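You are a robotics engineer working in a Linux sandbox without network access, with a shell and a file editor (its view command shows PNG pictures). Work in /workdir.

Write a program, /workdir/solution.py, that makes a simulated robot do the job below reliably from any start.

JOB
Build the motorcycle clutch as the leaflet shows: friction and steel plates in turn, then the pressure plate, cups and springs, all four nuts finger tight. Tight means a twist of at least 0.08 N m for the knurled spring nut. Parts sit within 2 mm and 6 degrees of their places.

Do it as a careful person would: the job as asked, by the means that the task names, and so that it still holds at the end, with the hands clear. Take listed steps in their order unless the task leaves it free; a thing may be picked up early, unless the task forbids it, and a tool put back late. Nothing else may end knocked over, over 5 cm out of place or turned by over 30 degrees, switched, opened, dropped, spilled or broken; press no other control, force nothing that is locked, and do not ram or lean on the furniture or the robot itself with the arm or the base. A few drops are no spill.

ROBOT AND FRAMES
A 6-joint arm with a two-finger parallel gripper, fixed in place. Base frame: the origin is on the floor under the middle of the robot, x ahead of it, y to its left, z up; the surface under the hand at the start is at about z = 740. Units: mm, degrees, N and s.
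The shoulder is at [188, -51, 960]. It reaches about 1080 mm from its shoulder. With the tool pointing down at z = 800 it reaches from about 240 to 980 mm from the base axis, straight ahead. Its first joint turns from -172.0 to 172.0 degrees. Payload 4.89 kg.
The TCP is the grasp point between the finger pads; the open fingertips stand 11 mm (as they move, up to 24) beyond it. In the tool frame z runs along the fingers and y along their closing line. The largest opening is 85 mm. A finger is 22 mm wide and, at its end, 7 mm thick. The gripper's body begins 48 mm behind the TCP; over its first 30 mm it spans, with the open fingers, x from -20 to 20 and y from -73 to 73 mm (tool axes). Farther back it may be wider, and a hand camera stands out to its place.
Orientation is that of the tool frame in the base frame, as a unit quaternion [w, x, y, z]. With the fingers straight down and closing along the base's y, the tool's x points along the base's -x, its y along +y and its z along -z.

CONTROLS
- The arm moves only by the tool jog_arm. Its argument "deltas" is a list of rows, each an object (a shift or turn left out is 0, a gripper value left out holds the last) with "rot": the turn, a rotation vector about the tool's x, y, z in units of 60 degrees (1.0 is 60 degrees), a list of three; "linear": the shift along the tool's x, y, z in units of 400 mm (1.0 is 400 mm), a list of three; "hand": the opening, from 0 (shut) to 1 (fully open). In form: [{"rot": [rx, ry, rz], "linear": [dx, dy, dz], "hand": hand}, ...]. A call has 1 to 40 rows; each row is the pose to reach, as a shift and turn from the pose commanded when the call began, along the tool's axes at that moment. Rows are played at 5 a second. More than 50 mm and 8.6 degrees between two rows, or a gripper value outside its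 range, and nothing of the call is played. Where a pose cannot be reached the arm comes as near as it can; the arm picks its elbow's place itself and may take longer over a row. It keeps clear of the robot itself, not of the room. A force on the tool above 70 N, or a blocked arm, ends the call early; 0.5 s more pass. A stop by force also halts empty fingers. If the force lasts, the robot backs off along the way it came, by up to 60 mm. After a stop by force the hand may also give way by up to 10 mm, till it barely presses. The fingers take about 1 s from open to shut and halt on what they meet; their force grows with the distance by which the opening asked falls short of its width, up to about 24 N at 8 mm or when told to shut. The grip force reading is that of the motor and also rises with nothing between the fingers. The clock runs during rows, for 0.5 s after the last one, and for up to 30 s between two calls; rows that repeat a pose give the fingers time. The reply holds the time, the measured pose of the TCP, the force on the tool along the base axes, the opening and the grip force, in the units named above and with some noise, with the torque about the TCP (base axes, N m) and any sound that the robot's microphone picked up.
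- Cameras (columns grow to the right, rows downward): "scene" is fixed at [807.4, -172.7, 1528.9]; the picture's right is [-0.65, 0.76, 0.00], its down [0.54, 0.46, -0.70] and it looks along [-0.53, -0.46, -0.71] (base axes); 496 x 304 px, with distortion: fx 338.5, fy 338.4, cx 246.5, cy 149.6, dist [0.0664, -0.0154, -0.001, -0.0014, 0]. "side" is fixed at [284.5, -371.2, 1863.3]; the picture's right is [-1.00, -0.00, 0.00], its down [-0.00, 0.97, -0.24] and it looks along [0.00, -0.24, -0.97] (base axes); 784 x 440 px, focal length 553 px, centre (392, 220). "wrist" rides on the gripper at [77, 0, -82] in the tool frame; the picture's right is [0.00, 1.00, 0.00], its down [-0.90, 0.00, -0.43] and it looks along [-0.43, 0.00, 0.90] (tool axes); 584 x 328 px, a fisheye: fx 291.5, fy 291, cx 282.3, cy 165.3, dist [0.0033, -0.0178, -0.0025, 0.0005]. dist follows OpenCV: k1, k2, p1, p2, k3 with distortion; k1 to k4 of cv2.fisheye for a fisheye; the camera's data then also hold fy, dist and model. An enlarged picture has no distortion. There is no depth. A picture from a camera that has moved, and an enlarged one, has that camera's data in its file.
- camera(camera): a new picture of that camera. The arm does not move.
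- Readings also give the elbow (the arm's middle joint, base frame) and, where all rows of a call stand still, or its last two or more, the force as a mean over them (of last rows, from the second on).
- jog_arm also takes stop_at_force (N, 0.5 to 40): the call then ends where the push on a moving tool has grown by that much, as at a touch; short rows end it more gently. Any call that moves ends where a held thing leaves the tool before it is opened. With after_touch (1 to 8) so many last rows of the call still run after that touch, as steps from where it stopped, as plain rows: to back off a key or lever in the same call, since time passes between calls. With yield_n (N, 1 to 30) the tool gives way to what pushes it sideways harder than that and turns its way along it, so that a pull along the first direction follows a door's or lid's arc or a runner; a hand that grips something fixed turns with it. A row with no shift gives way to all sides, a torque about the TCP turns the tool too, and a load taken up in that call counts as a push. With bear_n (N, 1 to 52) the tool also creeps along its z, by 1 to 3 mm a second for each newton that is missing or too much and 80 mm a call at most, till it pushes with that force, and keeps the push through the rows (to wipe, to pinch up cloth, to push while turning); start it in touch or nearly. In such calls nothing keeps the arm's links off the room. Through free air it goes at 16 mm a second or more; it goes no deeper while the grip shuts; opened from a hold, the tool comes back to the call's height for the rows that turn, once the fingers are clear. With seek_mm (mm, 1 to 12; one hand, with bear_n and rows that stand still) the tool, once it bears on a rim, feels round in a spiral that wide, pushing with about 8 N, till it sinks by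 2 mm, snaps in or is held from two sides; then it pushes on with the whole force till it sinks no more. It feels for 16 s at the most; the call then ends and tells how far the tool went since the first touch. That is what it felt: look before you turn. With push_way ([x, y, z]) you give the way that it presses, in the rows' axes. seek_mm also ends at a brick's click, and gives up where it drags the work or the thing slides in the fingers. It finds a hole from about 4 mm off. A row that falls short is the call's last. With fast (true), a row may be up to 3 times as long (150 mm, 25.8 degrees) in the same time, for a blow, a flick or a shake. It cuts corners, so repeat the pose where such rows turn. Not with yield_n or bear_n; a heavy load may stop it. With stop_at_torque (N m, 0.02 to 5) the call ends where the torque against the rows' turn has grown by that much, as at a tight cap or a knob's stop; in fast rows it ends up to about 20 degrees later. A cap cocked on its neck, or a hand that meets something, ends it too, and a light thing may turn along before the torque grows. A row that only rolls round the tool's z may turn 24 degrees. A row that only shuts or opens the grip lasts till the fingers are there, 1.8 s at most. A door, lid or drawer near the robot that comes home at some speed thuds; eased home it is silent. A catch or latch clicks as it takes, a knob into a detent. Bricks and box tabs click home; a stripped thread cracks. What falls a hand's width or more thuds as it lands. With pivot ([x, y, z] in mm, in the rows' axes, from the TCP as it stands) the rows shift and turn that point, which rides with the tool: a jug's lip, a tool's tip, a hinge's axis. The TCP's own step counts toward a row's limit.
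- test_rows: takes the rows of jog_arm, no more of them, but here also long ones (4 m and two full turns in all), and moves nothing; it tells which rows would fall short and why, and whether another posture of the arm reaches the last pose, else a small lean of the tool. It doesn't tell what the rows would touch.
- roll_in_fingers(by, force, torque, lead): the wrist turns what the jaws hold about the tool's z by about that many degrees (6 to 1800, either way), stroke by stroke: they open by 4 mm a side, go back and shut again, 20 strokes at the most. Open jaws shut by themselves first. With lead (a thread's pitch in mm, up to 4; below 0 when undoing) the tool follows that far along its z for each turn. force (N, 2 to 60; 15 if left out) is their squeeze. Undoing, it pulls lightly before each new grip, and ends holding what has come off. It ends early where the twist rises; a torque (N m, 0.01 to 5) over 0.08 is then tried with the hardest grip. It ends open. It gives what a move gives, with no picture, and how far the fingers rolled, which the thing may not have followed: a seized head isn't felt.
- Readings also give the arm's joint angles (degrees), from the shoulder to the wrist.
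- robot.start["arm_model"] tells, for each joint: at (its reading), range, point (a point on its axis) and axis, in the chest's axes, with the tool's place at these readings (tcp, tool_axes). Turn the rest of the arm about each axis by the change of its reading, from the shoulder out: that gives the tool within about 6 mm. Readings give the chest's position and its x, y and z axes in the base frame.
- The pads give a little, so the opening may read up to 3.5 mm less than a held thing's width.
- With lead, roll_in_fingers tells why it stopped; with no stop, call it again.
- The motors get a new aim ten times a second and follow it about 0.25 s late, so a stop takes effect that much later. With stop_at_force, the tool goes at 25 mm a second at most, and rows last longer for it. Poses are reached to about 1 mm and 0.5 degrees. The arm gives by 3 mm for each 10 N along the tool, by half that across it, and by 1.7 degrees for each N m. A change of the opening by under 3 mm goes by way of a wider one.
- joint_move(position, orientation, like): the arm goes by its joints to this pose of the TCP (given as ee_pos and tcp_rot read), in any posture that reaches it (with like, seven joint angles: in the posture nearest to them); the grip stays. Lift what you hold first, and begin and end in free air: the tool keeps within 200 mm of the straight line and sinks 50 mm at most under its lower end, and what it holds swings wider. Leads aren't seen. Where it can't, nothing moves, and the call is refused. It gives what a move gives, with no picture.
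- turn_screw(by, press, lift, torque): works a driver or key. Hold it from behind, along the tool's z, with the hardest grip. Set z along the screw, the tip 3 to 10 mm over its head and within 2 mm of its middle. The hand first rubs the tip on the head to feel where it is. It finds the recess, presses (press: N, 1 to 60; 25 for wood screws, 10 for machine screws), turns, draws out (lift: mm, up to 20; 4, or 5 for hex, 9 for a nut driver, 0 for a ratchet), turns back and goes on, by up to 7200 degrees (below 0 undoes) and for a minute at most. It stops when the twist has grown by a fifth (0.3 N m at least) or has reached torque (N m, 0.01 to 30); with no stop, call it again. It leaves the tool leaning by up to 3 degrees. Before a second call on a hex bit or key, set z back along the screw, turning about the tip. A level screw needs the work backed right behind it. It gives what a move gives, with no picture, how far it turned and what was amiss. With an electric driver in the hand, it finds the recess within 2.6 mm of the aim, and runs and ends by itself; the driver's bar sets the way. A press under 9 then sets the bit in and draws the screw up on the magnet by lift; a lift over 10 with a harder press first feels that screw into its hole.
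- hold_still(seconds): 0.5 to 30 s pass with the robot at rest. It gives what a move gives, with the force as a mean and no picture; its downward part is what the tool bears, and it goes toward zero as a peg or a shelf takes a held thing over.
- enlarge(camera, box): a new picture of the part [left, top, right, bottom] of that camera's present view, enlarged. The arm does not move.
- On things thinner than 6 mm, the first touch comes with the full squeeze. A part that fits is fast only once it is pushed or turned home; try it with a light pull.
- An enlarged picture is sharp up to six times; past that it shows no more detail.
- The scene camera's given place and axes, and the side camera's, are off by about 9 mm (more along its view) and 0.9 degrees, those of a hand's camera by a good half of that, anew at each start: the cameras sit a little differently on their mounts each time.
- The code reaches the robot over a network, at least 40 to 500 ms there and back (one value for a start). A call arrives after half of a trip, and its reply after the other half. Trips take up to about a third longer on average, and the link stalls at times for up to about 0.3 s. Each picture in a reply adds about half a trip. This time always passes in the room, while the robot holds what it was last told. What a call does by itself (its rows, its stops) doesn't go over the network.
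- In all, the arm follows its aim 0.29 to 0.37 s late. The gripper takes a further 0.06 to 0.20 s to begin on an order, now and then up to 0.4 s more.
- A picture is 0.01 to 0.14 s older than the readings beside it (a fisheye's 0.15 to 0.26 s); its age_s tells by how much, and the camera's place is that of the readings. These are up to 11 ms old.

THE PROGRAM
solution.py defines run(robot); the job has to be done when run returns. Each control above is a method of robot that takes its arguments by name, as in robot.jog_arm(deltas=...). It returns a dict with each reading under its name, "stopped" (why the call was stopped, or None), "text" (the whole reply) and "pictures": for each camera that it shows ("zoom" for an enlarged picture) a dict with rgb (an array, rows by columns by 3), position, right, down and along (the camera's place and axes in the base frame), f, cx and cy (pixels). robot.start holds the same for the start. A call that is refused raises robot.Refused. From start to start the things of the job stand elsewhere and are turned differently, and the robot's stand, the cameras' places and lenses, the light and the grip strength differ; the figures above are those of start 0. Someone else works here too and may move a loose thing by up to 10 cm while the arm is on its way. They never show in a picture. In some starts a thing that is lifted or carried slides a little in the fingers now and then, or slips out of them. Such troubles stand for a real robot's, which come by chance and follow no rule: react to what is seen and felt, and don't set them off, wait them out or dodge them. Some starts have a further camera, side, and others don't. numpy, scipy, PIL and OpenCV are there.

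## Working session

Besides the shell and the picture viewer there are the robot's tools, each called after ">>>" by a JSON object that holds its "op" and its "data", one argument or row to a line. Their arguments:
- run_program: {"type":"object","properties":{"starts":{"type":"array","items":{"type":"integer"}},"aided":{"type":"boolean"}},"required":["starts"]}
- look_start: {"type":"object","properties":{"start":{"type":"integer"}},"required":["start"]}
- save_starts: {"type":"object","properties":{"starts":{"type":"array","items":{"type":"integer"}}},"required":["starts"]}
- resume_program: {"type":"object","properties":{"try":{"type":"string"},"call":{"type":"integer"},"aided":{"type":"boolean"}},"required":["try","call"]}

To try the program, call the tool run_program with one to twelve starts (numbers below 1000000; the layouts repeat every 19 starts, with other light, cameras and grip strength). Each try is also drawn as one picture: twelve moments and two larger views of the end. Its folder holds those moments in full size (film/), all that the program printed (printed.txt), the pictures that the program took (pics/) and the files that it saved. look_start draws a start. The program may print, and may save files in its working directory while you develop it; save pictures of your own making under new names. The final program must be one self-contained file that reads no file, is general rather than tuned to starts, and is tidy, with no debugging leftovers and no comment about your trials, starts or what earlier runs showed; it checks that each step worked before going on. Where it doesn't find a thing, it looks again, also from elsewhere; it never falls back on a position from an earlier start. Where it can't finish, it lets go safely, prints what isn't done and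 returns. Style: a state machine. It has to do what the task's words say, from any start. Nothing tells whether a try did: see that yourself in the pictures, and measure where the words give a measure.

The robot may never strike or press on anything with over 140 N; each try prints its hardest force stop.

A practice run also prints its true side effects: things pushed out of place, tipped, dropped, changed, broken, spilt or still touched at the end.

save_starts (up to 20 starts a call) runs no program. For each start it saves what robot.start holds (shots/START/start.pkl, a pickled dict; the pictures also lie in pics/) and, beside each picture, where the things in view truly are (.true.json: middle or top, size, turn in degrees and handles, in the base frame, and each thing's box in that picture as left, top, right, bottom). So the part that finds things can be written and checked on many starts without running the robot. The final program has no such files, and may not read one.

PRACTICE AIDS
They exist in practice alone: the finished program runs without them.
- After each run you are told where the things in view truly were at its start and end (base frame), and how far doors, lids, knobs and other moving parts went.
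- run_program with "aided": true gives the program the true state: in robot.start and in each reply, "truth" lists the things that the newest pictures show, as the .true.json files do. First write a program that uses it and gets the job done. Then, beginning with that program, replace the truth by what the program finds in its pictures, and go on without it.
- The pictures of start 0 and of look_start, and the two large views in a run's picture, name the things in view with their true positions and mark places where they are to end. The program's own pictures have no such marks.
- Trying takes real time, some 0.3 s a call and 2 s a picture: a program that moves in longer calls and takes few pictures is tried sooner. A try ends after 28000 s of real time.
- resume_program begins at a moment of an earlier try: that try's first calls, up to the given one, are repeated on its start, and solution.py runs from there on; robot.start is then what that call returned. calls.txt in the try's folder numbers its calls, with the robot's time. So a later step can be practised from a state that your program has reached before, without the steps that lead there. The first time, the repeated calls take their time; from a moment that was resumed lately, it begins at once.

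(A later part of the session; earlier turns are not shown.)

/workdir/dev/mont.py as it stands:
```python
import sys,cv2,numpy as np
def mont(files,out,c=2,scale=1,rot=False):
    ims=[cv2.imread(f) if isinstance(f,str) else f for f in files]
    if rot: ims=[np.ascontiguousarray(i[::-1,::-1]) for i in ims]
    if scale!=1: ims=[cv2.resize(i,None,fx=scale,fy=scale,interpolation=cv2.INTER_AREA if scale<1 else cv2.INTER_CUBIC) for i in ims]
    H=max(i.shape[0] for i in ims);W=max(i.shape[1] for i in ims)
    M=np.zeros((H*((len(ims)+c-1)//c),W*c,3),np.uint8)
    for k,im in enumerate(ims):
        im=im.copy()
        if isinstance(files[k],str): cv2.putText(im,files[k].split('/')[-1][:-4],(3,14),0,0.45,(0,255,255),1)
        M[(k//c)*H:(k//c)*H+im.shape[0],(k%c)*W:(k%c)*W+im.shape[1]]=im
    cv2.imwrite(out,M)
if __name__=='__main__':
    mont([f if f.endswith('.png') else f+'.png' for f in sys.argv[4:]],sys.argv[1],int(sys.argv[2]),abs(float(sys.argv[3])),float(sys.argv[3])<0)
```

```bash
cd /workdir && ls -la . dev src runs v | head -150 && cat src/10_geometry.py src/20_robot_model.py
```

```text
.:
total 44
drwxr-xr-x  9 agent agent 4096 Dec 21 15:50 .
drwxr-xr-x 22 root  root  4096 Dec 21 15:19 ..
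drwxr-xr-x  2 agent agent 4096 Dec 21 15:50 dev
drwxr-xr-x  2 agent agent 4096 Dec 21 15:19 pics
drwxr-xr-x 10 agent agent 4096 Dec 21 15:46 runs
drwxr-xr-x 21 agent agent 4096 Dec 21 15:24 shots
-rw-r--r--  1 agent agent 4650 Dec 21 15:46 solution.py
drwxr-xr-x  2 agent agent 4096 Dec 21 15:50 src
drwxr-xr-x  3 agent agent 4096 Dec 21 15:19 start0
drwxr-xr-x  2 agent agent 4096 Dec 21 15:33 v

dev:
total 72
drwxr-xr-x 2 agent agent 4096 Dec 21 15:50 .
drwxr-xr-x 9 agent agent 4096 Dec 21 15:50 ..
-rw-r--r-- 1 agent agent 3728 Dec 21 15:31 base.py
-rw-r--r-- 1 agent agent 1450 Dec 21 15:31 e1.py
-rw-r--r-- 1 agent agent 1343 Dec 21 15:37 e2.py
-rw-r--r-- 1 agent agent  922 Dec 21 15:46 e3.py
-rw-r--r-- 1 agent agent 3105 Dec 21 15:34 geo.py
-rw-r--r-- 1 agent agent  924 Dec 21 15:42 k1.py
-rw-r--r-- 1 agent agent  926 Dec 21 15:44 k2.py
-rw-r--r-- 1 agent agent 1083 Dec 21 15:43 kin.py
-rw-r--r-- 1 agent agent  664 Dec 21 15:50 lib.py
-rw-r--r-- 1 agent agent  176 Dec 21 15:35 m0.npy
-rw-r--r-- 1 agent agent 1898 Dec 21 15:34 m1.py
-rw-r--r-- 1 agent agent 1746 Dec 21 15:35 m2.py
-rw-r--r-- 1 agent agent 1304 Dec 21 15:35 m3.py
-rw-r--r-- 1 agent agent 2591 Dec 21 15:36 m4.py
-rw-r--r-- 1 agent agent  887 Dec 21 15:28 mont.py
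-rw-r--r-- 1 agent agent  577 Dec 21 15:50 t1.py

runs:
total 40
drwxr-xr-x 10 agent agent 4096 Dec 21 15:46 .
drwxr-xr-x  9 agent agent 4096 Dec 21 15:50 ..
drwxr-xr-x  4 agent agent 4096 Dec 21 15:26 002_start0
drwxr-xr-x  4 agent agent 4096 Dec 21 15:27 003_start0
drwxr-xr-x  4 agent agent 4096 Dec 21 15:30 004_start0
drwxr-xr-x  4 agent agent 4096 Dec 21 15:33 005_start0
drwxr-xr-x  4 agent agent 4096 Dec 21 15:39 006_start0
drwxr-xr-x  4 agent agent 4096 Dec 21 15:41 007_start0
drwxr-xr-x  4 agent agent 4096 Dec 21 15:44 008_start0
drwxr-xr-x  4 agent agent 4096 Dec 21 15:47 009_start0

src:
total 40
drwxr-xr-x 2 agent agent 4096 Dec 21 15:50 .
drwxr-xr-x 9 agent agent 4096 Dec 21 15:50 ..
-rw-r--r-- 1 agent agent 2358 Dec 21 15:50 10_geometry.py
-rw-r--r-- 1 agent agent 4437 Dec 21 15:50 20_robot_model.py
-rw-r--r-- 1 agent agent 9958 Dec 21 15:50 30_vision.py
-rw-r--r-- 1 agent agent 5825 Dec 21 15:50 40_basket.py

v:
total 31020
drwxr-xr-x 2 agent agent    4096 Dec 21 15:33 .
drwxr-xr-x 9 agent agent    4096 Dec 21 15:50 ..
-rw-r--r-- 1 agent agent 2473511 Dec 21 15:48 a.png
-rw-r--r-- 1 agent agent 2714692 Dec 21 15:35 b.png
-rw-r--r-- 1 agent agent 1090071 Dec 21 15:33 c.png
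-rw-r--r-- 1 agent agent 2490394 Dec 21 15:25 m_scene_0.png
-rw-r--r-- 1 agent agent  329048 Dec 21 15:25 m_scene_18.png
-rw-r--r-- 1 agent agent 2457560 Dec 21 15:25 m_scene_9.png
-rw-r--r-- 1 agent agent 2695295 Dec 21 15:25 m_side_0.png
-rw-r--r-- 1 agent agent 2570269 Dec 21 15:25 m_side_12.png
-rw-r--r-- 1 agent agent 2091902 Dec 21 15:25 m_side_16.png
-rw-r--r-- 1 agent agent 2756935 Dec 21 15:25 m_side_4.png
-rw-r--r-- 1 agent agent 2893121 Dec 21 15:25 m_side_8.png
-rw-r--r-- 1 agent agent 3449306 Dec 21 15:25 m_wrist_0.png
-rw-r--r-- 1 agent agent  400717 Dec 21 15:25 m_wrist_18.png
-rw-r--r-- 1 agent agent 3312128 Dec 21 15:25 m_wrist_9.png
"""Builds the motorcycle clutch: plates, pressure plate, cups, springs and nuts.

The hand camera is calibrated on the clutch basket; every part is then found by fitting its
edges in enlarged pictures, on the bench, in the fingers and again in its place.
Units are mm, degrees, N and N m; poses are 4 x 4 matrices in the base frame.
"""
import itertools

import cv2
import numpy as np
from scipy.optimize import least_squares
from scipy.spatial.transform import Rotation

UP = np.array([0.0, 0.0, 1.0])
ROUGH_BENCH_Z = 740.0


class Trouble(Exception):
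    """A step did not work; the state machine looks again and has another go."""


# ---------------------------------------------------------------- geometry

def turn(vector):
    return Rotation.from_rotvec(vector, degrees=True).as_matrix()


def turn_vector(matrix):
    return Rotation.from_matrix(matrix).as_rotvec(degrees=True)


def rot_z(angle):
    return turn([0.0, 0.0, angle])


def heading(angle):
    return np.array([np.cos(np.radians(angle)), np.sin(np.radians(angle)), 0.0])


def bearing(vector):
    return float(np.degrees(np.arctan2(vector[1], vector[0])))


def wrap(angle, period=360.0):
    return (angle + period / 2) % period - period / 2


def pose(position=(0.0, 0.0, 0.0), rotation=None):
    frame = np.eye(4)
    frame[:3, 3] = position
    if rotation is not None:
        frame[:3, :3] = rotation
    return frame


def inverse(frame):
    return pose(-frame[:3, :3].T @ frame[:3, 3], frame[:3, :3].T)


def apply(frame, points):
    return np.asarray(points, float) @ frame[:3, :3].T + frame[:3, 3]


def shifted(frame, offset):
    return pose(frame[:3, 3] + offset, frame[:3, :3])


def tilt_of(frame):
    return float(np.degrees(np.arccos(np.clip(frame[2, 2], -1, 1))))


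def yaw_of(frame):
    return bearing([frame[0, 0] + frame[1, 1], frame[1, 0] - frame[0, 1]])


def span(a, b):
    """Horizontal distance between two points."""
    return float(np.hypot(a[0] - b[0], a[1] - b[1]))


def between(a, b, share):
    rotation = a[:3, :3] @ turn(turn_vector(a[:3, :3].T @ b[:3, :3]) * share)
    return pose(a[:3, 3] + (b[:3, 3] - a[:3, 3]) * share, rotation)


def tool_down(yaw, lean=0.0):
    """Tool axes with the fingers down, closing across `yaw`, leaning about the closing line."""
    return rot_z(yaw) @ np.diag([-1.0, 1.0, -1.0]) @ turn([0.0, lean, 0.0])


# ---------------------------------------------------------------- the robot's shape and reach

SHOULDER = np.array([60.0, 0.0, 960.0])
UPPER_ARM, FOREARM, SIDE_OFFSET, WRIST_OFFSET, TOOL_LENGTH = 425.0, 392.0, 134.0, 100.0, 242.0
POST = np.array([-97.0, -168.0])
MAX_OPENING = 85.0


def tip_length(opening):
    """How far the fingertips stand beyond the TCP."""
    return 11.0 + np.sqrt(57.5 ** 2 - (opening / 2 - 5.5) ** 2) - 44.1


def finger_boxes(opening):
    """The gripper as boxes (half width, inner y, outer y, near z, far z) of its +y side."""
    y, tip = opening / 2, tip_length(opening)
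    return [(11.0, y, y + 7.5, tip - 38, tip),
            (8.0, y, y + 15.0, tip - 38, tip - 6),
            (20.0, max(y - 8, 0.0), y + 24.0, tip - 60, tip - 36),
            (15.0, y, 0.5 * y + 52.0, tip - 85, tip - 43)]


def hand_points(opening, squeezed):
    """Points on the hand's hull in the tool frame, with the space that the fingers close over."""
    points = []
    for half, inner, outer, near, far in finger_boxes(opening):
        inner = min(inner, squeezed / 2)
        counts = (5, 4, 3) if half < 12 else (3, 4, 2)
        for side in (-1, 1):
            points += itertools.product(np.linspace(-half, half, counts[0]),
                                        side * np.linspace(inner, outer, counts[1]),
                                        np.linspace(far, near, counts[2]))
    points += itertools.product((-38, 0, 38), (-73, -35, 0, 35, 73), (-48, -80))
    points += itertools.product((55, 105), (-30, 0, 30), (-70, -110))
    points += itertools.product((-60, 0, 60), (-60, 0, 60), (-170, -300))
    return np.array(points, float)


def arm_coordinates(frames):
    """Per pose: first joint, wrist radius, TCP height, two leans and the last joint."""
    frames = np.asarray(frames).reshape(-1, 4, 4)
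    x, z = frames[:, :3, 0], frames[:, :3, 2]
    wrist = frames[:, :3, 3] - z * TOOL_LENGTH - SHOULDER
    radius = np.sqrt(np.maximum(wrist[:, 0] ** 2 + wrist[:, 1] ** 2 - SIDE_OFFSET ** 2, 1.0))
    first = np.arctan2(wrist[:, 1], wrist[:, 0]) - np.arctan2(SIDE_OFFSET, radius)
    outward = np.stack([np.cos(first), np.sin(first), 0 * first], 1)
    left = np.cross(UP, outward)
    link = np.cross(z, left)
    link /= np.linalg.norm(link, axis=1, keepdims=True)
    pitch = np.arctan2(link[:, 2], (link * outward).sum(1))
    roll = np.arcsin(np.clip((z * left).sum(1), -1, 1))
    last = np.arctan2((np.cross(x, link) * z).sum(1), -(link * x).sum(1))
    return np.stack([np.degrees(first), radius, frames[:, 2, 3],
                     np.degrees(pitch), np.degrees(roll), np.degrees(last)], 1)


def frames_from(coordinates):
    """The inverse of arm_coordinates."""
    first, radius, height, pitch, roll, last = np.atleast_2d(coordinates).T
    base = Rotation.from_euler('z', first[:, None], degrees=True).as_matrix()
    hand = Rotation.from_euler('YXZ', np.stack([-pitch, -roll, last], 1), degrees=True).as_matrix()
    frames = np.tile(np.eye(4), (len(first), 1, 1))
    frames[:, :3, :3] = base @ tool_down(0) @ hand
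    frames[:, :3, 3] = (SHOULDER + base[:, :, 0] * radius[:, None] + base[:, :, 1] * SIDE_OFFSET
                        + frames[:, :3, 2] * TOOL_LENGTH)
    frames[:, 2, 3] = height
    return frames


def reach_margin(frames):
    """Per pose, roughly in mm: room to the arm's limits and to the post on its stand."""
    frames = np.asarray(frames).reshape(-1, 4, 4)
    first, radius, height, pitch, _, last = arm_coordinates(frames).T
    out = radius - WRIST_OFFSET * np.cos(np.radians(pitch))
    up = (height - frames[:, 2, 2] * TOOL_LENGTH - SHOULDER[2]
          - WRIST_OFFSET * np.sin(np.radians(pitch)))
    distance = np.hypot(out, up)
    cosine = (UPPER_ARM ** 2 + distance ** 2 - FOREARM ** 2) / (2 * UPPER_ARM * distance)
    elbow = UPPER_ARM * np.cos(np.arctan2(up, out) + np.arccos(np.clip(cosine, -1, 1)))
    share = np.linspace(0, 1, 15)
    along = elbow[:, None] + (out - elbow)[:, None] * share
    post = POST - SHOULDER[:2]
    c, s = np.cos(np.radians(first))[:, None], np.sin(np.radians(first))[:, None]
    gap = np.hypot(post[0] * c + post[1] * s - along, post[1] * c - post[0] * s - 7.0)
    past_post = (gap - 102.0 - 10.0 * np.minimum(1, 8 * share)).min(1)
    return np.min([past_post, UPPER_ARM + FOREARM - 7.0 - distance, out - 160.0,
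                   2 * (168.0 - abs(last)), 5 * (first + 142.0), 5 * (165.0 - first)], 0)
```

```bash
cd /workdir && cat src/30_vision.py src/40_basket.py dev/lib.py dev/base.py dev/t1.py
```

```text
# ---------------------------------------------------------------- pictures

def camera_frame(picture):
    axes = np.stack([picture['right'], picture['down'], picture['along']], 1).astype(float)
    u, _, v = np.linalg.svd(axes)
    return pose(np.asarray(picture['position'], float), u @ v)


def lens_project(picture, points):
    """Pixels of points given in the camera's own frame."""
    x, y, z = points[..., 0], points[..., 1], points[..., 2]
    k = picture.get('dist')
    if picture.get('model') == 'fisheye':
        radius = np.maximum(np.hypot(x, y), 1e-9)
        angle = np.arctan2(radius, z)
        scale = angle * np.polyval([k[3], k[2], k[1], k[0], 1.0], angle ** 2) / radius
    else:
        scale = 1 / np.maximum(z, 1e-3)
        if k is not None:
            square = np.minimum((x * x + y * y) * scale ** 2, 1.5)
            scale = scale * (1 + k[0] * square + k[1] * square ** 2)
    return np.stack([picture['cx'] + picture['f'] * x * scale,
                     picture['cy'] + picture.get('fy', picture['f']) * y * scale], -1)


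def sample(image, pixels, border=cv2.BORDER_REPLICATE):
    pixels = np.asarray(pixels, np.float32)
    grid = pixels if pixels.ndim == 3 else pixels[None]
    values = cv2.remap(image, grid[..., 0], grid[..., 1], cv2.INTER_LINEAR, borderMode=border)
    return values if pixels.ndim == 3 else values[0]


class View:
    """A picture with its camera's pose; for the hand camera also with the tool's pose."""

    def __init__(self, picture, mount_error=None, tool=None, opening=0.0):
        self.picture = picture
        self.given = camera_frame(picture)
        self.camera = self.given if mount_error is None else self.given @ mount_error
        self.tool = tool
        self.opening = opening
        self.rgb = cv2.GaussianBlur(np.asarray(picture['rgb'], np.float32), (0, 0), 0.7)
        self.free = self._outside_hand()

    def _outside_hand(self):
        free = np.zeros(self.rgb.shape[:2], np.uint8)
        free[2:-2, 2:-2] = 1
        if self.tool is not None:
            for (half, inner, outer, near, far), side in itertools.product(
                    finger_boxes(self.opening), (-1, 1)):
                corners = itertools.product((-half, half + 1), (side * (inner - 0.5), side * (outer + 1)),
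                                            (near, far + 0.5))
                pixels = np.clip(self.project(apply(self.tool, list(corners))), -2e4, 2e4)
                cv2.fillConvexPoly(free, cv2.convexHull(pixels.astype(np.int32)), 0)
        return free

    @property
    def origin(self):
        return self.camera[:3, 3]

    def project(self, points):
        return lens_project(self.picture, (np.asarray(points, float) - self.origin) @ self.camera[:3, :3])

    def pixels_per_mm(self, point):
        return self.picture['f'] / max((point - self.origin) @ self.camera[:3, 2], 1.0)

    def sees(self, points):
        return sample(self.free, self.project(points), cv2.BORDER_CONSTANT) > 0

    def on_plane(self, pixel, height):
        """The point at that height which a pixel of an undistorted picture shows."""
        picture = self.picture
        ray = self.camera[:3, :3] @ [pixel[0] - picture['cx'], pixel[1] - picture['cy'], picture['f']]
        return self.origin + ray * (height - self.origin[2]) / ray[2]


class Chart:
    """A view redrawn as seen from straight above a plane."""

    def __init__(self, view, frame, half, step):
        self.frame, self.step = frame, step
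        self.count = int(half / step)
        ticks = np.arange(-self.count, self.count + 1) * step
        self.x, self.y = np.meshgrid(ticks, ticks)
        pixels = view.project(apply(frame, np.stack([self.x, self.y, 0 * self.x], -1)))
        shrink = step * view.pixels_per_mm(frame[:3, 3])
        source = cv2.GaussianBlur(view.rgb, (0, 0), 0.4 * shrink) if shrink > 1.5 else view.rgb
        self.rgb = sample(source, pixels)
        self.seen = sample(view.free, pixels, cv2.BORDER_CONSTANT) > 0

    def point(self, row, column):
        return apply(self.frame, [(column - self.count) * self.step, (row - self.count) * self.step, 0.0])

    def grid(self, half):
        ticks = np.arange(-int(half / self.step), int(half / self.step) + 1) * self.step
        return np.meshgrid(ticks, ticks)


def correlate(image, kernel):
    return cv2.filter2D(image.astype(np.float32), -1, kernel.astype(np.float32),
                        borderType=cv2.BORDER_CONSTANT)


def peaks(score, floor, spacing):
    """(score, row, column) of the local maxima, best first."""
    size = 2 * int(spacing) + 1
    rows, columns = np.nonzero((score >= cv2.dilate(score, np.ones((size, size)))) & (score > floor))
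    return sorted(zip(score[rows, columns].tolist(), rows, columns), reverse=True)


def shares(rgb):
    """Each channel's share of the brightness."""
    return np.moveaxis((rgb + 4) / (rgb.sum(-1, keepdims=True) + 12), -1, 0)


def soft(value, low, high):
    return np.clip((value - low) / (high - low), 0, 1)


# ---------------------------------------------------------------- edge models and their fitting

def arc(radius, z, start=0.0, end=360.0, count=48):
    """Edge samples, each a point and its tangent."""
    angle = np.radians(start + (end - start) * (np.arange(count) + 0.5) / count)
    c, s, way = np.cos(angle), np.sin(angle), np.sign(end - start)
    return np.stack([radius * c, radius * s, 0 * c + z, -s * way, c * way, 0 * c], 1)


def line(start, end, count):
    start, way = np.array(start, float), np.subtract(end, start)
    points = start + np.outer((np.arange(count) + 0.5) / count, way)
    return np.hstack([points, np.tile(way / np.linalg.norm(way), (count, 1))])


def moved(frame, edges):
    return np.hstack([apply(frame, edges[:, :3]), edges[:, 3:] @ frame[:3, :3].T])


def around(edges, count, start=0.0):
    edges = np.vstack(edges)
    return np.vstack([moved(pose(rotation=rot_z(start + 360 * k / count)), edges) for k in range(count)])


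def edge_pixels(view, edges):
    """Where the edge samples lie in the picture, and their normals there."""
    pixels = view.project(edges[:, :3])
    way = view.project(edges[:, :3] + 0.1 * edges[:, 3:]) - pixels
    way /= np.maximum(np.linalg.norm(way, axis=1, keepdims=True), 1e-9)
    return pixels, np.stack([-way[:, 1], way[:, 0]], 1)


def find_edges(view, edges, reach, signed=None):
    """Seeks each edge along its normal: the pixels found, the normals, and which were found.

    With `signed`, a colour direction, only changes that way across the edge count.
    """
    pixels, normals = edge_pixels(view, edges)
    steps = np.arange(-np.ceil(reach) - 1.5, np.ceil(reach) + 1.51, 0.5)
    across = pixels[:, None] + normals[:, None] * steps[None, :, None]
    along = (normals[:, ::-1] * [1, -1])[:, None]
    profile = sum(sample(view.rgb, across + along * offset) for offset in (-1.5, 0, 1.5)) / 3
    change, steps = profile[:, 2:] - profile[:, :-2], steps[1:-1]
    strength = np.linalg.norm(change, axis=2) if signed is None else np.maximum(change @ signed, 0)
    middle = strength[:, 1:-1]
    crest = (middle >= strength[:, :-2]) & (middle >= strength[:, 2:])
    best = np.argmax(crest * np.sqrt(middle) * np.exp(-0.5 * (steps[1:-1] / reach) ** 2), 1) + 1
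    rows = np.arange(len(best))
    before, top, after = (strength[rows, best + k] for k in (-1, 0, 1))
    offset = steps[best] + 0.25 * (before - after) / np.minimum(before - 2 * top + after, -1e-6)
    found = crest[rows, best - 1] & (top > 3.0 + 0.01 * profile.mean((1, 2)))
    return pixels + normals * np.where(found, offset, 0)[:, None], normals, found


def best_shift(view, edges, reach):
    """The shift in pixels, up to `reach`, that lays the edges on the picture's own."""
    grey = cv2.GaussianBlur(np.log(view.rgb.mean(2) + 15), (0, 0), 1.2)
    gx, gy = cv2.Sobel(grey, -1, 1, 0) / 8, cv2.Sobel(grey, -1, 0, 1) / 8
    size = gx * gx + gy * gy + 0.015 ** 2
    field = np.dstack([(gx * gx - gy * gy) / size, 2 * gx * gy / size]) * view.free[..., None]
    pixels, normals = edge_pixels(view, edges)
    wanted = np.stack([normals[:, 0] ** 2 - normals[:, 1] ** 2, 2 * normals[:, 0] * normals[:, 1]], 1)
    ticks = np.arange(-reach, reach + 0.1, 1.5)
    shifts = np.array(list(itertools.product(ticks, ticks)))
    values = sample(field, pixels[None] + shifts[:, None], cv2.BORDER_CONSTANT)
    return shifts[np.argmax((values * wanted).sum((1, 2)))]


def nudged(frame, step):
    return pose(frame[:3, 3] + step[:3], turn(step[3:]) @ frame[:3, :3])


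def fit_pose(view, model, start, sigma, reaches=(3.0, 2.0, 1.2, 0.8, 0.8)):
    """Fits a model's pose to a view, `sigma` (mm, degrees) holding it to `start`.

    Returns the pose and the share of the visible edges that agree with it.
    """
    step, frame, share = np.zeros(6), start, 0.0
    for reach in reaches:
        edges = model.edges(apply(inverse(frame), view.origin))
        edges = edges[view.sees(apply(frame, edges[:, :3]))] if len(edges) else edges
        if len(edges) < 12:
            return frame, 0.0
        scale = view.pixels_per_mm(frame[:3, 3])
        window = max(1.5, reach * scale)
        target, normals, found = find_edges(view, moved(frame, edges), window, model.signed)

        def misfit(trial):
            return ((view.project(apply(nudged(start, trial), edges[:, :3])) - target) * normals).sum(1)

        for _ in range(4):
            error = misfit(step)
            slope = np.stack([misfit(step + 0.01 * unit) - error for unit in np.eye(6)], 1) / 0.01
            weight = found / (1 + (error / (0.3 * window)) ** 2) ** 2
            prior = 1 / np.square(sigma)
            step = step - np.linalg.solve((slope.T * weight) @ slope + np.diag(prior),
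                                          (slope.T * weight) @ error + prior * step)
        frame = nudged(start, step)
        share = float(np.mean(found & (abs(misfit(step)) < max(0.9, 0.3 * scale))))
    return frame, share


# ---------------------------------------------------------------- the basket (origin on the bench)

FLOOR_Z, HUB_Z, WALL_Z, STUD_Z = 32.4, 55.5, 62.0, 82.0
WALL_IN, WALL_OUT, SLOT_HALF = 65.0, 70.1, 7.3
HUB_IN, GROOVE_R, SPLINE_R, GROOVE_HALF = 42.5, 45.3, 49.0, 5.45
BASE_HALF, BASE_Z, GEAR_R, GEAR_Z, STUD_CIRCLE = 75.0, 7.0, 80.0, 27.0, 30.9


def inside_basket(points):
    x, y, z = points[..., 0], points[..., 1], points[..., 2]
    r = np.hypot(x, y)
    aside = abs(r * np.sin(np.radians(wrap(np.degrees(np.arctan2(y, x)), 45.0))))
    skin = 0.3
    top = WALL_Z - 0.5 - 2 * np.maximum(0, np.maximum(WALL_IN + 2 - r, SLOT_HALF + 2.5 - aside))
    wall = (r > WALL_IN + skin) & (aside > SLOT_HALF + skin) & (z < top)
    spline = (r < SPLINE_R - skin) & (aside > GROOVE_HALF + skin) & (z < HUB_Z - 2.5)
    hub = (r > HUB_IN + skin) & (z < HUB_Z - skin) & ((r < GROOVE_R - skin) | spline)
    corner = STUD_CIRCLE / np.sqrt(2)
    stud = (np.hypot(abs(x) - corner, abs(y) - corner) < 3.3) & (z < STUD_Z - 1)
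    return (r < WALL_OUT - skin) & (wall | (z < FLOOR_Z - skin)) | hub | stud


def unhidden(edges, eye, solid, length=110.0):
    """The edges that `solid`, a test on points, does not hide from the eye."""
    way = eye - edges[:, :3]
    way /= np.linalg.norm(way, axis=1, keepdims=True)
    marks = np.arange(0.9, length, 0.9)[None, :, None]
    return edges[~solid(edges[:, None, :3] + way[:, None] * marks).any(1)]


class Basket:
    signed = None

    def __init__(self):
        outer, inner = (np.sqrt(r * r - SLOT_HALF ** 2) for r in (WALL_OUT, WALL_IN))
        spline = np.sqrt(SPLINE_R ** 2 - GROOVE_HALF ** 2)
        sector = [arc(WALL_IN, FLOOR_Z + 0.2, 8, 37, 8), arc(WALL_OUT, FLOOR_Z + 0.2, -4.5, 4.5, 3),
                  arc(SPLINE_R, FLOOR_Z + 0.2, 8.5, 36.5, 6), arc(HUB_IN, HUB_Z, 0, 45, 8),
                  arc(GROOVE_R, HUB_Z, -4, 4, 2)]
        for side in (-1, 1):
            slot, groove = side * SLOT_HALF, side * GROOVE_HALF
            sector += [line((outer, slot, 35), (outer, slot, 55), 4),
                       line((inner, slot, 35), (inner, slot, 55), 4),
                       line((spline, groove, 35), (spline, groove, 51), 3),
                       line((65.5, slot, FLOOR_Z), (69, slot, FLOOR_Z), 2)]
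        self.all = np.vstack([around(sector, 8), arc(5.5, 48.2, count=16),
                              around([arc(1.8, STUD_Z, count=8) + [STUD_CIRCLE, 0, 0, 0, 0, 0]], 4, 45)])

    def edges(self, eye):
        return unhidden(self.all, eye, inside_basket)


def spot_basket(view, middle, half, step):
    """Places where a blue square lies under a dark round middle: (score, pose), best first."""
    chart = Chart(view, pose([middle[0], middle[1], ROUGH_BENCH_Z + BASE_Z]), half, step)
    red, green, blue = shares(chart.rgb)
    plate = soft(blue - red, 0.03, 0.14) * soft(blue - green, 0.02, 0.07) * chart.seen
    wood = soft(red - blue, 0.06, 0.14) * chart.seen
    hub = Chart(view, pose([middle[0], middle[1], ROUGH_BENCH_Z + 45]), half, step)
    level = np.median(chart.rgb.mean(2)[wood > 0.5]) if (wood > 0.5).any() else 150.0
    x, y = chart.grid(105)
    r = np.hypot(x, y)
    dark = correlate(soft(hub.rgb.mean(2) / level, 0.7, 0.4) * hub.seen, (r < 42) / (r < 42).sum())
    yaws = np.arange(0, 90, 3.0)
    scores = []
    for yaw in yaws:
        c, s, _ = heading(yaw)
        square = np.maximum(abs(x * c + y * s), abs(y * c - x * s))
        corners = (square < BASE_HALF) & (r > GEAR_R)
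        border = (square > BASE_HALF + 2) & (square < BASE_HALF + 14) & (r > GEAR_R)
        scores.append(correlate(plate - 0.5 * wood, corners / corners.sum())
                      + correlate(0.5 * wood - plate, border / border.sum()))
    scores = np.array(scores) + dark
    found = []
    for score, row, column in peaks(scores.max(0), 0.75, 80 / step):
        x, y, _ = chart.point(row, column)
        found.append((score, pose([x, y, ROUGH_BENCH_Z], rot_z(yaws[scores[:, row, column].argmax()]))))
    return found


def lock_on(view, model, guess, reach, sigma):
    """Fits a model that may be up to `reach` mm from where it is expected."""
    edges = moved(guess, model.edges(apply(inverse(guess), view.origin)))
    middle = edges[:, :3].mean(0)
    shift = best_shift(view, edges, reach * view.pixels_per_mm(middle))
    start = shifted(guess, view.on_plane(view.project(middle) + shift, middle[2]) - middle)
    return fit_pose(view, model, start, sigma)


def solve_mount(views, fits, model):
    """The hand camera's mount error and the basket's pose that explain all the views."""
    start = pose(fits[0][:3, 3], rot_z(yaw_of(fits[0])))
    sets = [model.edges(apply(inverse(fit), view.origin)) for view, fit in zip(views, fits)]
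    sets = [edges[view.sees(apply(fit, edges[:, :3]))] for view, fit, edges in zip(views, fits, sets)]

    def unpack(v):
        return pose(v[:3], turn(v[3:6])), nudged(start, np.r_[v[6:9], 0, 0, v[9]])

    def misfit(v):
        error, basket = unpack(v)
        parts = [v[:6] / [12, 12, 12, 2, 2, 2]]
        for view, edges, (target, normals, found) in zip(views, sets, matches):
            local = apply(inverse(view.given @ error) @ basket, edges[:, :3])
            parts.append(((lens_project(view.picture, local) - target) * normals).sum(1)[found])
        return np.concatenate(parts)

    values = np.zeros(10)
    for scale in (3.0, 0.6, 0.5):
        matches = [find_edges(view, moved(fit, edges), 2.0) for view, fit, edges in zip(views, fits, sets)]
        result = least_squares(misfit, values, loss='soft_l1' if scale > 1 else 'cauchy', f_scale=scale)
        values = result.x
        error, basket = unpack(values)
        fits = [view.camera @ inverse(view.given @ error) @ basket for view in views]
    return error, basket, float(np.median(abs(result.fun)))
import glob,sys,json,pickle
sys.path.insert(0,'/workdir/dev')
for f in sorted(glob.glob('/workdir/src/[0-9]*.py')): exec(compile(open(f).read(),f,'exec'))
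from mont import mont
np.set_printoptions(precision=2,suppress=True,linewidth=220)
def truth(i):
    T={}
    for c in ['scene','wrist','side']:
        for v in json.load(open(f'/workdir/shots/{i}/pics/000_{c}.true.json')).values():
            if isinstance(v,list):
                for x in v: T[(x['name'],tuple(x['centre']))]=x
    return list(T.values())
def true_basket(i):
    f=[x for x in truth(i) if x['name']=='friction plate'][0]; return np.array(f['centre'])+rot_z(f['yaw']+180)@[-190,-163,-15]
import numpy as np, cv2, pickle, time
from scipy.spatial.transform import Rotation as Rot

def q2R(q): return Rot.from_quat([q[1],q[2],q[3],q[0]]).as_matrix()
def R2q(R):
    x,y,z,w=Rot.from_matrix(R).as_quat(); return [float(w),float(x),float(y),float(z)]
def Rz(a): return Rot.from_euler('z',a,degrees=True).as_matrix()
DOWN=np.diag([-1.,1.,-1.])
def down(yaw=0,pitch=0,roll=0): return Rz(yaw)@DOWN@Rot.from_euler('y',pitch,degrees=True).as_matrix()@Rot.from_euler('x',roll,degrees=True).as_matrix()

class A:
    def __init__(s,robot):
        s.r=robot; s.last=robot.start; s.p=np.array(s.last['ee_pos'],float); s.R=q2R(s.last['tcp_rot']); s.hand=s.last['grip_width']/85; s.n=0
    def take(s,o,tag=''):
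        s.last=o
        print(tag,'t',o['time_s'],'p',o['ee_pos'],'F',o['contact_force'],'T',o['ft_torque'],'w',o['grip_width'],'gf',o['grip_force'],'stop',o['stopped'],list(o.get('pictures',{}).keys()))
        return o
    def sync(s):
        s.p=np.array(s.last['ee_pos'],float); s.R=q2R(s.last['tcp_rot'])
    def go(s,p=None,R=None,hand=None,step=40,astep=8,hold=0,tag='',**kw):
        p=s.p if p is None else np.array(p,float); R=s.R if R is None else R
        d=s.R.T@(p-s.p); rv=Rot.from_matrix(s.R.T@R).as_rotvec(degrees=True)
        n=max(1,int(np.ceil(np.linalg.norm(d)/step)),int(np.ceil(np.linalg.norm(rv)/astep)))
        if n+hold>40:
            s.go(s.p+(p-s.p)/2,s.R@Rot.from_rotvec(rv/2,degrees=True).as_matrix(),hand,step,astep,0,tag,**kw)
            if s.last['stopped']: return s.last
            return s.go(p,R,hand,step,astep,hold,tag,**kw)
        if hand is not None: s.hand=hand
        rows=[{'linear':list(d*k/n/400),'rot':list(rv*k/n/60),'hand':float(s.hand)} for k in list(range(1,n+1))+[n]*hold]
        o=s.take(s.r.jog_arm(deltas=rows,**kw),tag)
        if 'out of reach' in o['text']: print([l for l in o['text'].split('\n') if 'out of reach' in l], o['joint angles']); s.sync()
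        elif o['stopped']: s.sync()
        else: s.p=p; s.R=R
        return o
    def save(s,name,pic,extra=None):
        cv2.imwrite(name+'.png',pic['rgb'][:,:,::-1])
        d=dict(pic); d['ee']=s.last['ee_pos']; d['q']=s.last['tcp_rot']; d['truth']=s.truth; d['extra']=extra
        pickle.dump(d,open(name+'.pkl','wb'))
    def shot(s,name,cam='wrist'):
        o=s.r.camera(camera=cam); s.truth=o.get('truth'); pic=o['pictures'][cam]; s.save(name,pic); return pic
    def zoom(s,name,box,cam='wrist'):
        o=s.r.enlarge(camera=cam,box=[int(b) for b in box]); s.truth=o.get('truth'); s.txt=o['text']; pic=o['pictures']['zoom']; s.save(name,pic)
        return pic

def proj(pic,P):
    P=np.atleast_2d(np.array(P,float))-pic['position']
    x,y,z=P@pic['right'],P@pic['down'],P@pic['along']
    if pic.get('model')=='fisheye':
        r=np.hypot(x,y); th=np.arctan2(r,z); k=pic['dist']
        td=th*(1+k[0]*th**2+k[1]*th**4+k[2]*th**6+k[3]*th**8); s=td/np.maximum(r,1e-9)
        return np.stack([pic['cx']+pic['f']*x*s,pic['cy']+pic['fy']*y*s],-1)
    return np.stack([pic['cx']+pic['f']*x/z,pic['cy']+pic['f']*y/z],-1)
CAMP=np.array([77.,0,-82]); CAMR=np.array([[0,1,0],[-0.9031,0,-0.4294],[-0.4294,0,0.9031]]).T
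def wristcam(a):
    w=dict(a.r.start['pictures']['wrist']); R=q2R(a.last['tcp_rot']); p=np.array(a.last['ee_pos'])
    w['position']=p+R@CAMP; M=R@CAMR; w['right'],w['down'],w['along']=M.T
    return w
def zoom_at(a,name,P,rad):
    w=wristcam(a); u=proj(w,P)[0]; h=max(25,291*np.arctan(rad/np.linalg.norm(np.array(P)-w['position'])))
    b=[np.clip(u[0]-h,0,560),np.clip(u[1]-h,0,300),np.clip(u[0]+h,24,584),np.clip(u[1]+h,28,328)]
    return a.zoom(name,b)
def aim(P,dist,yaw,pitch):
    R=down(yaw,pitch); along=R@CAMR[:,2]
    return np.array(P)-along*dist-R@CAMP,R
from lib import *
import time
rng=np.random.default_rng(0)
q=np.array([[-90,600,800,10,-20,30],[20,500,900,-25,10,-150.]]); print(arm_coordinates(frames_from(q)))
print(arm_coordinates(pose([15.3,-524.7,843.9],tool_down(2.9))),arm_coordinates(pose([205,-778,937],tool_down(-90,25))))
for i in range(19):
    s=pickle.load(open(f'/workdir/shots/{i}/start.pkl','rb')); t=time.time()
    r=spot_basket(View(s['pictures']['scene']),[60,0],1000,4.0)
    print(i,[(round(a,2),(b[:2,3]-true_basket(i)[:2]).round(0).tolist(),round(yaw_of(b))) for a,b in r[:3]],round(time.time()-t,1))
```

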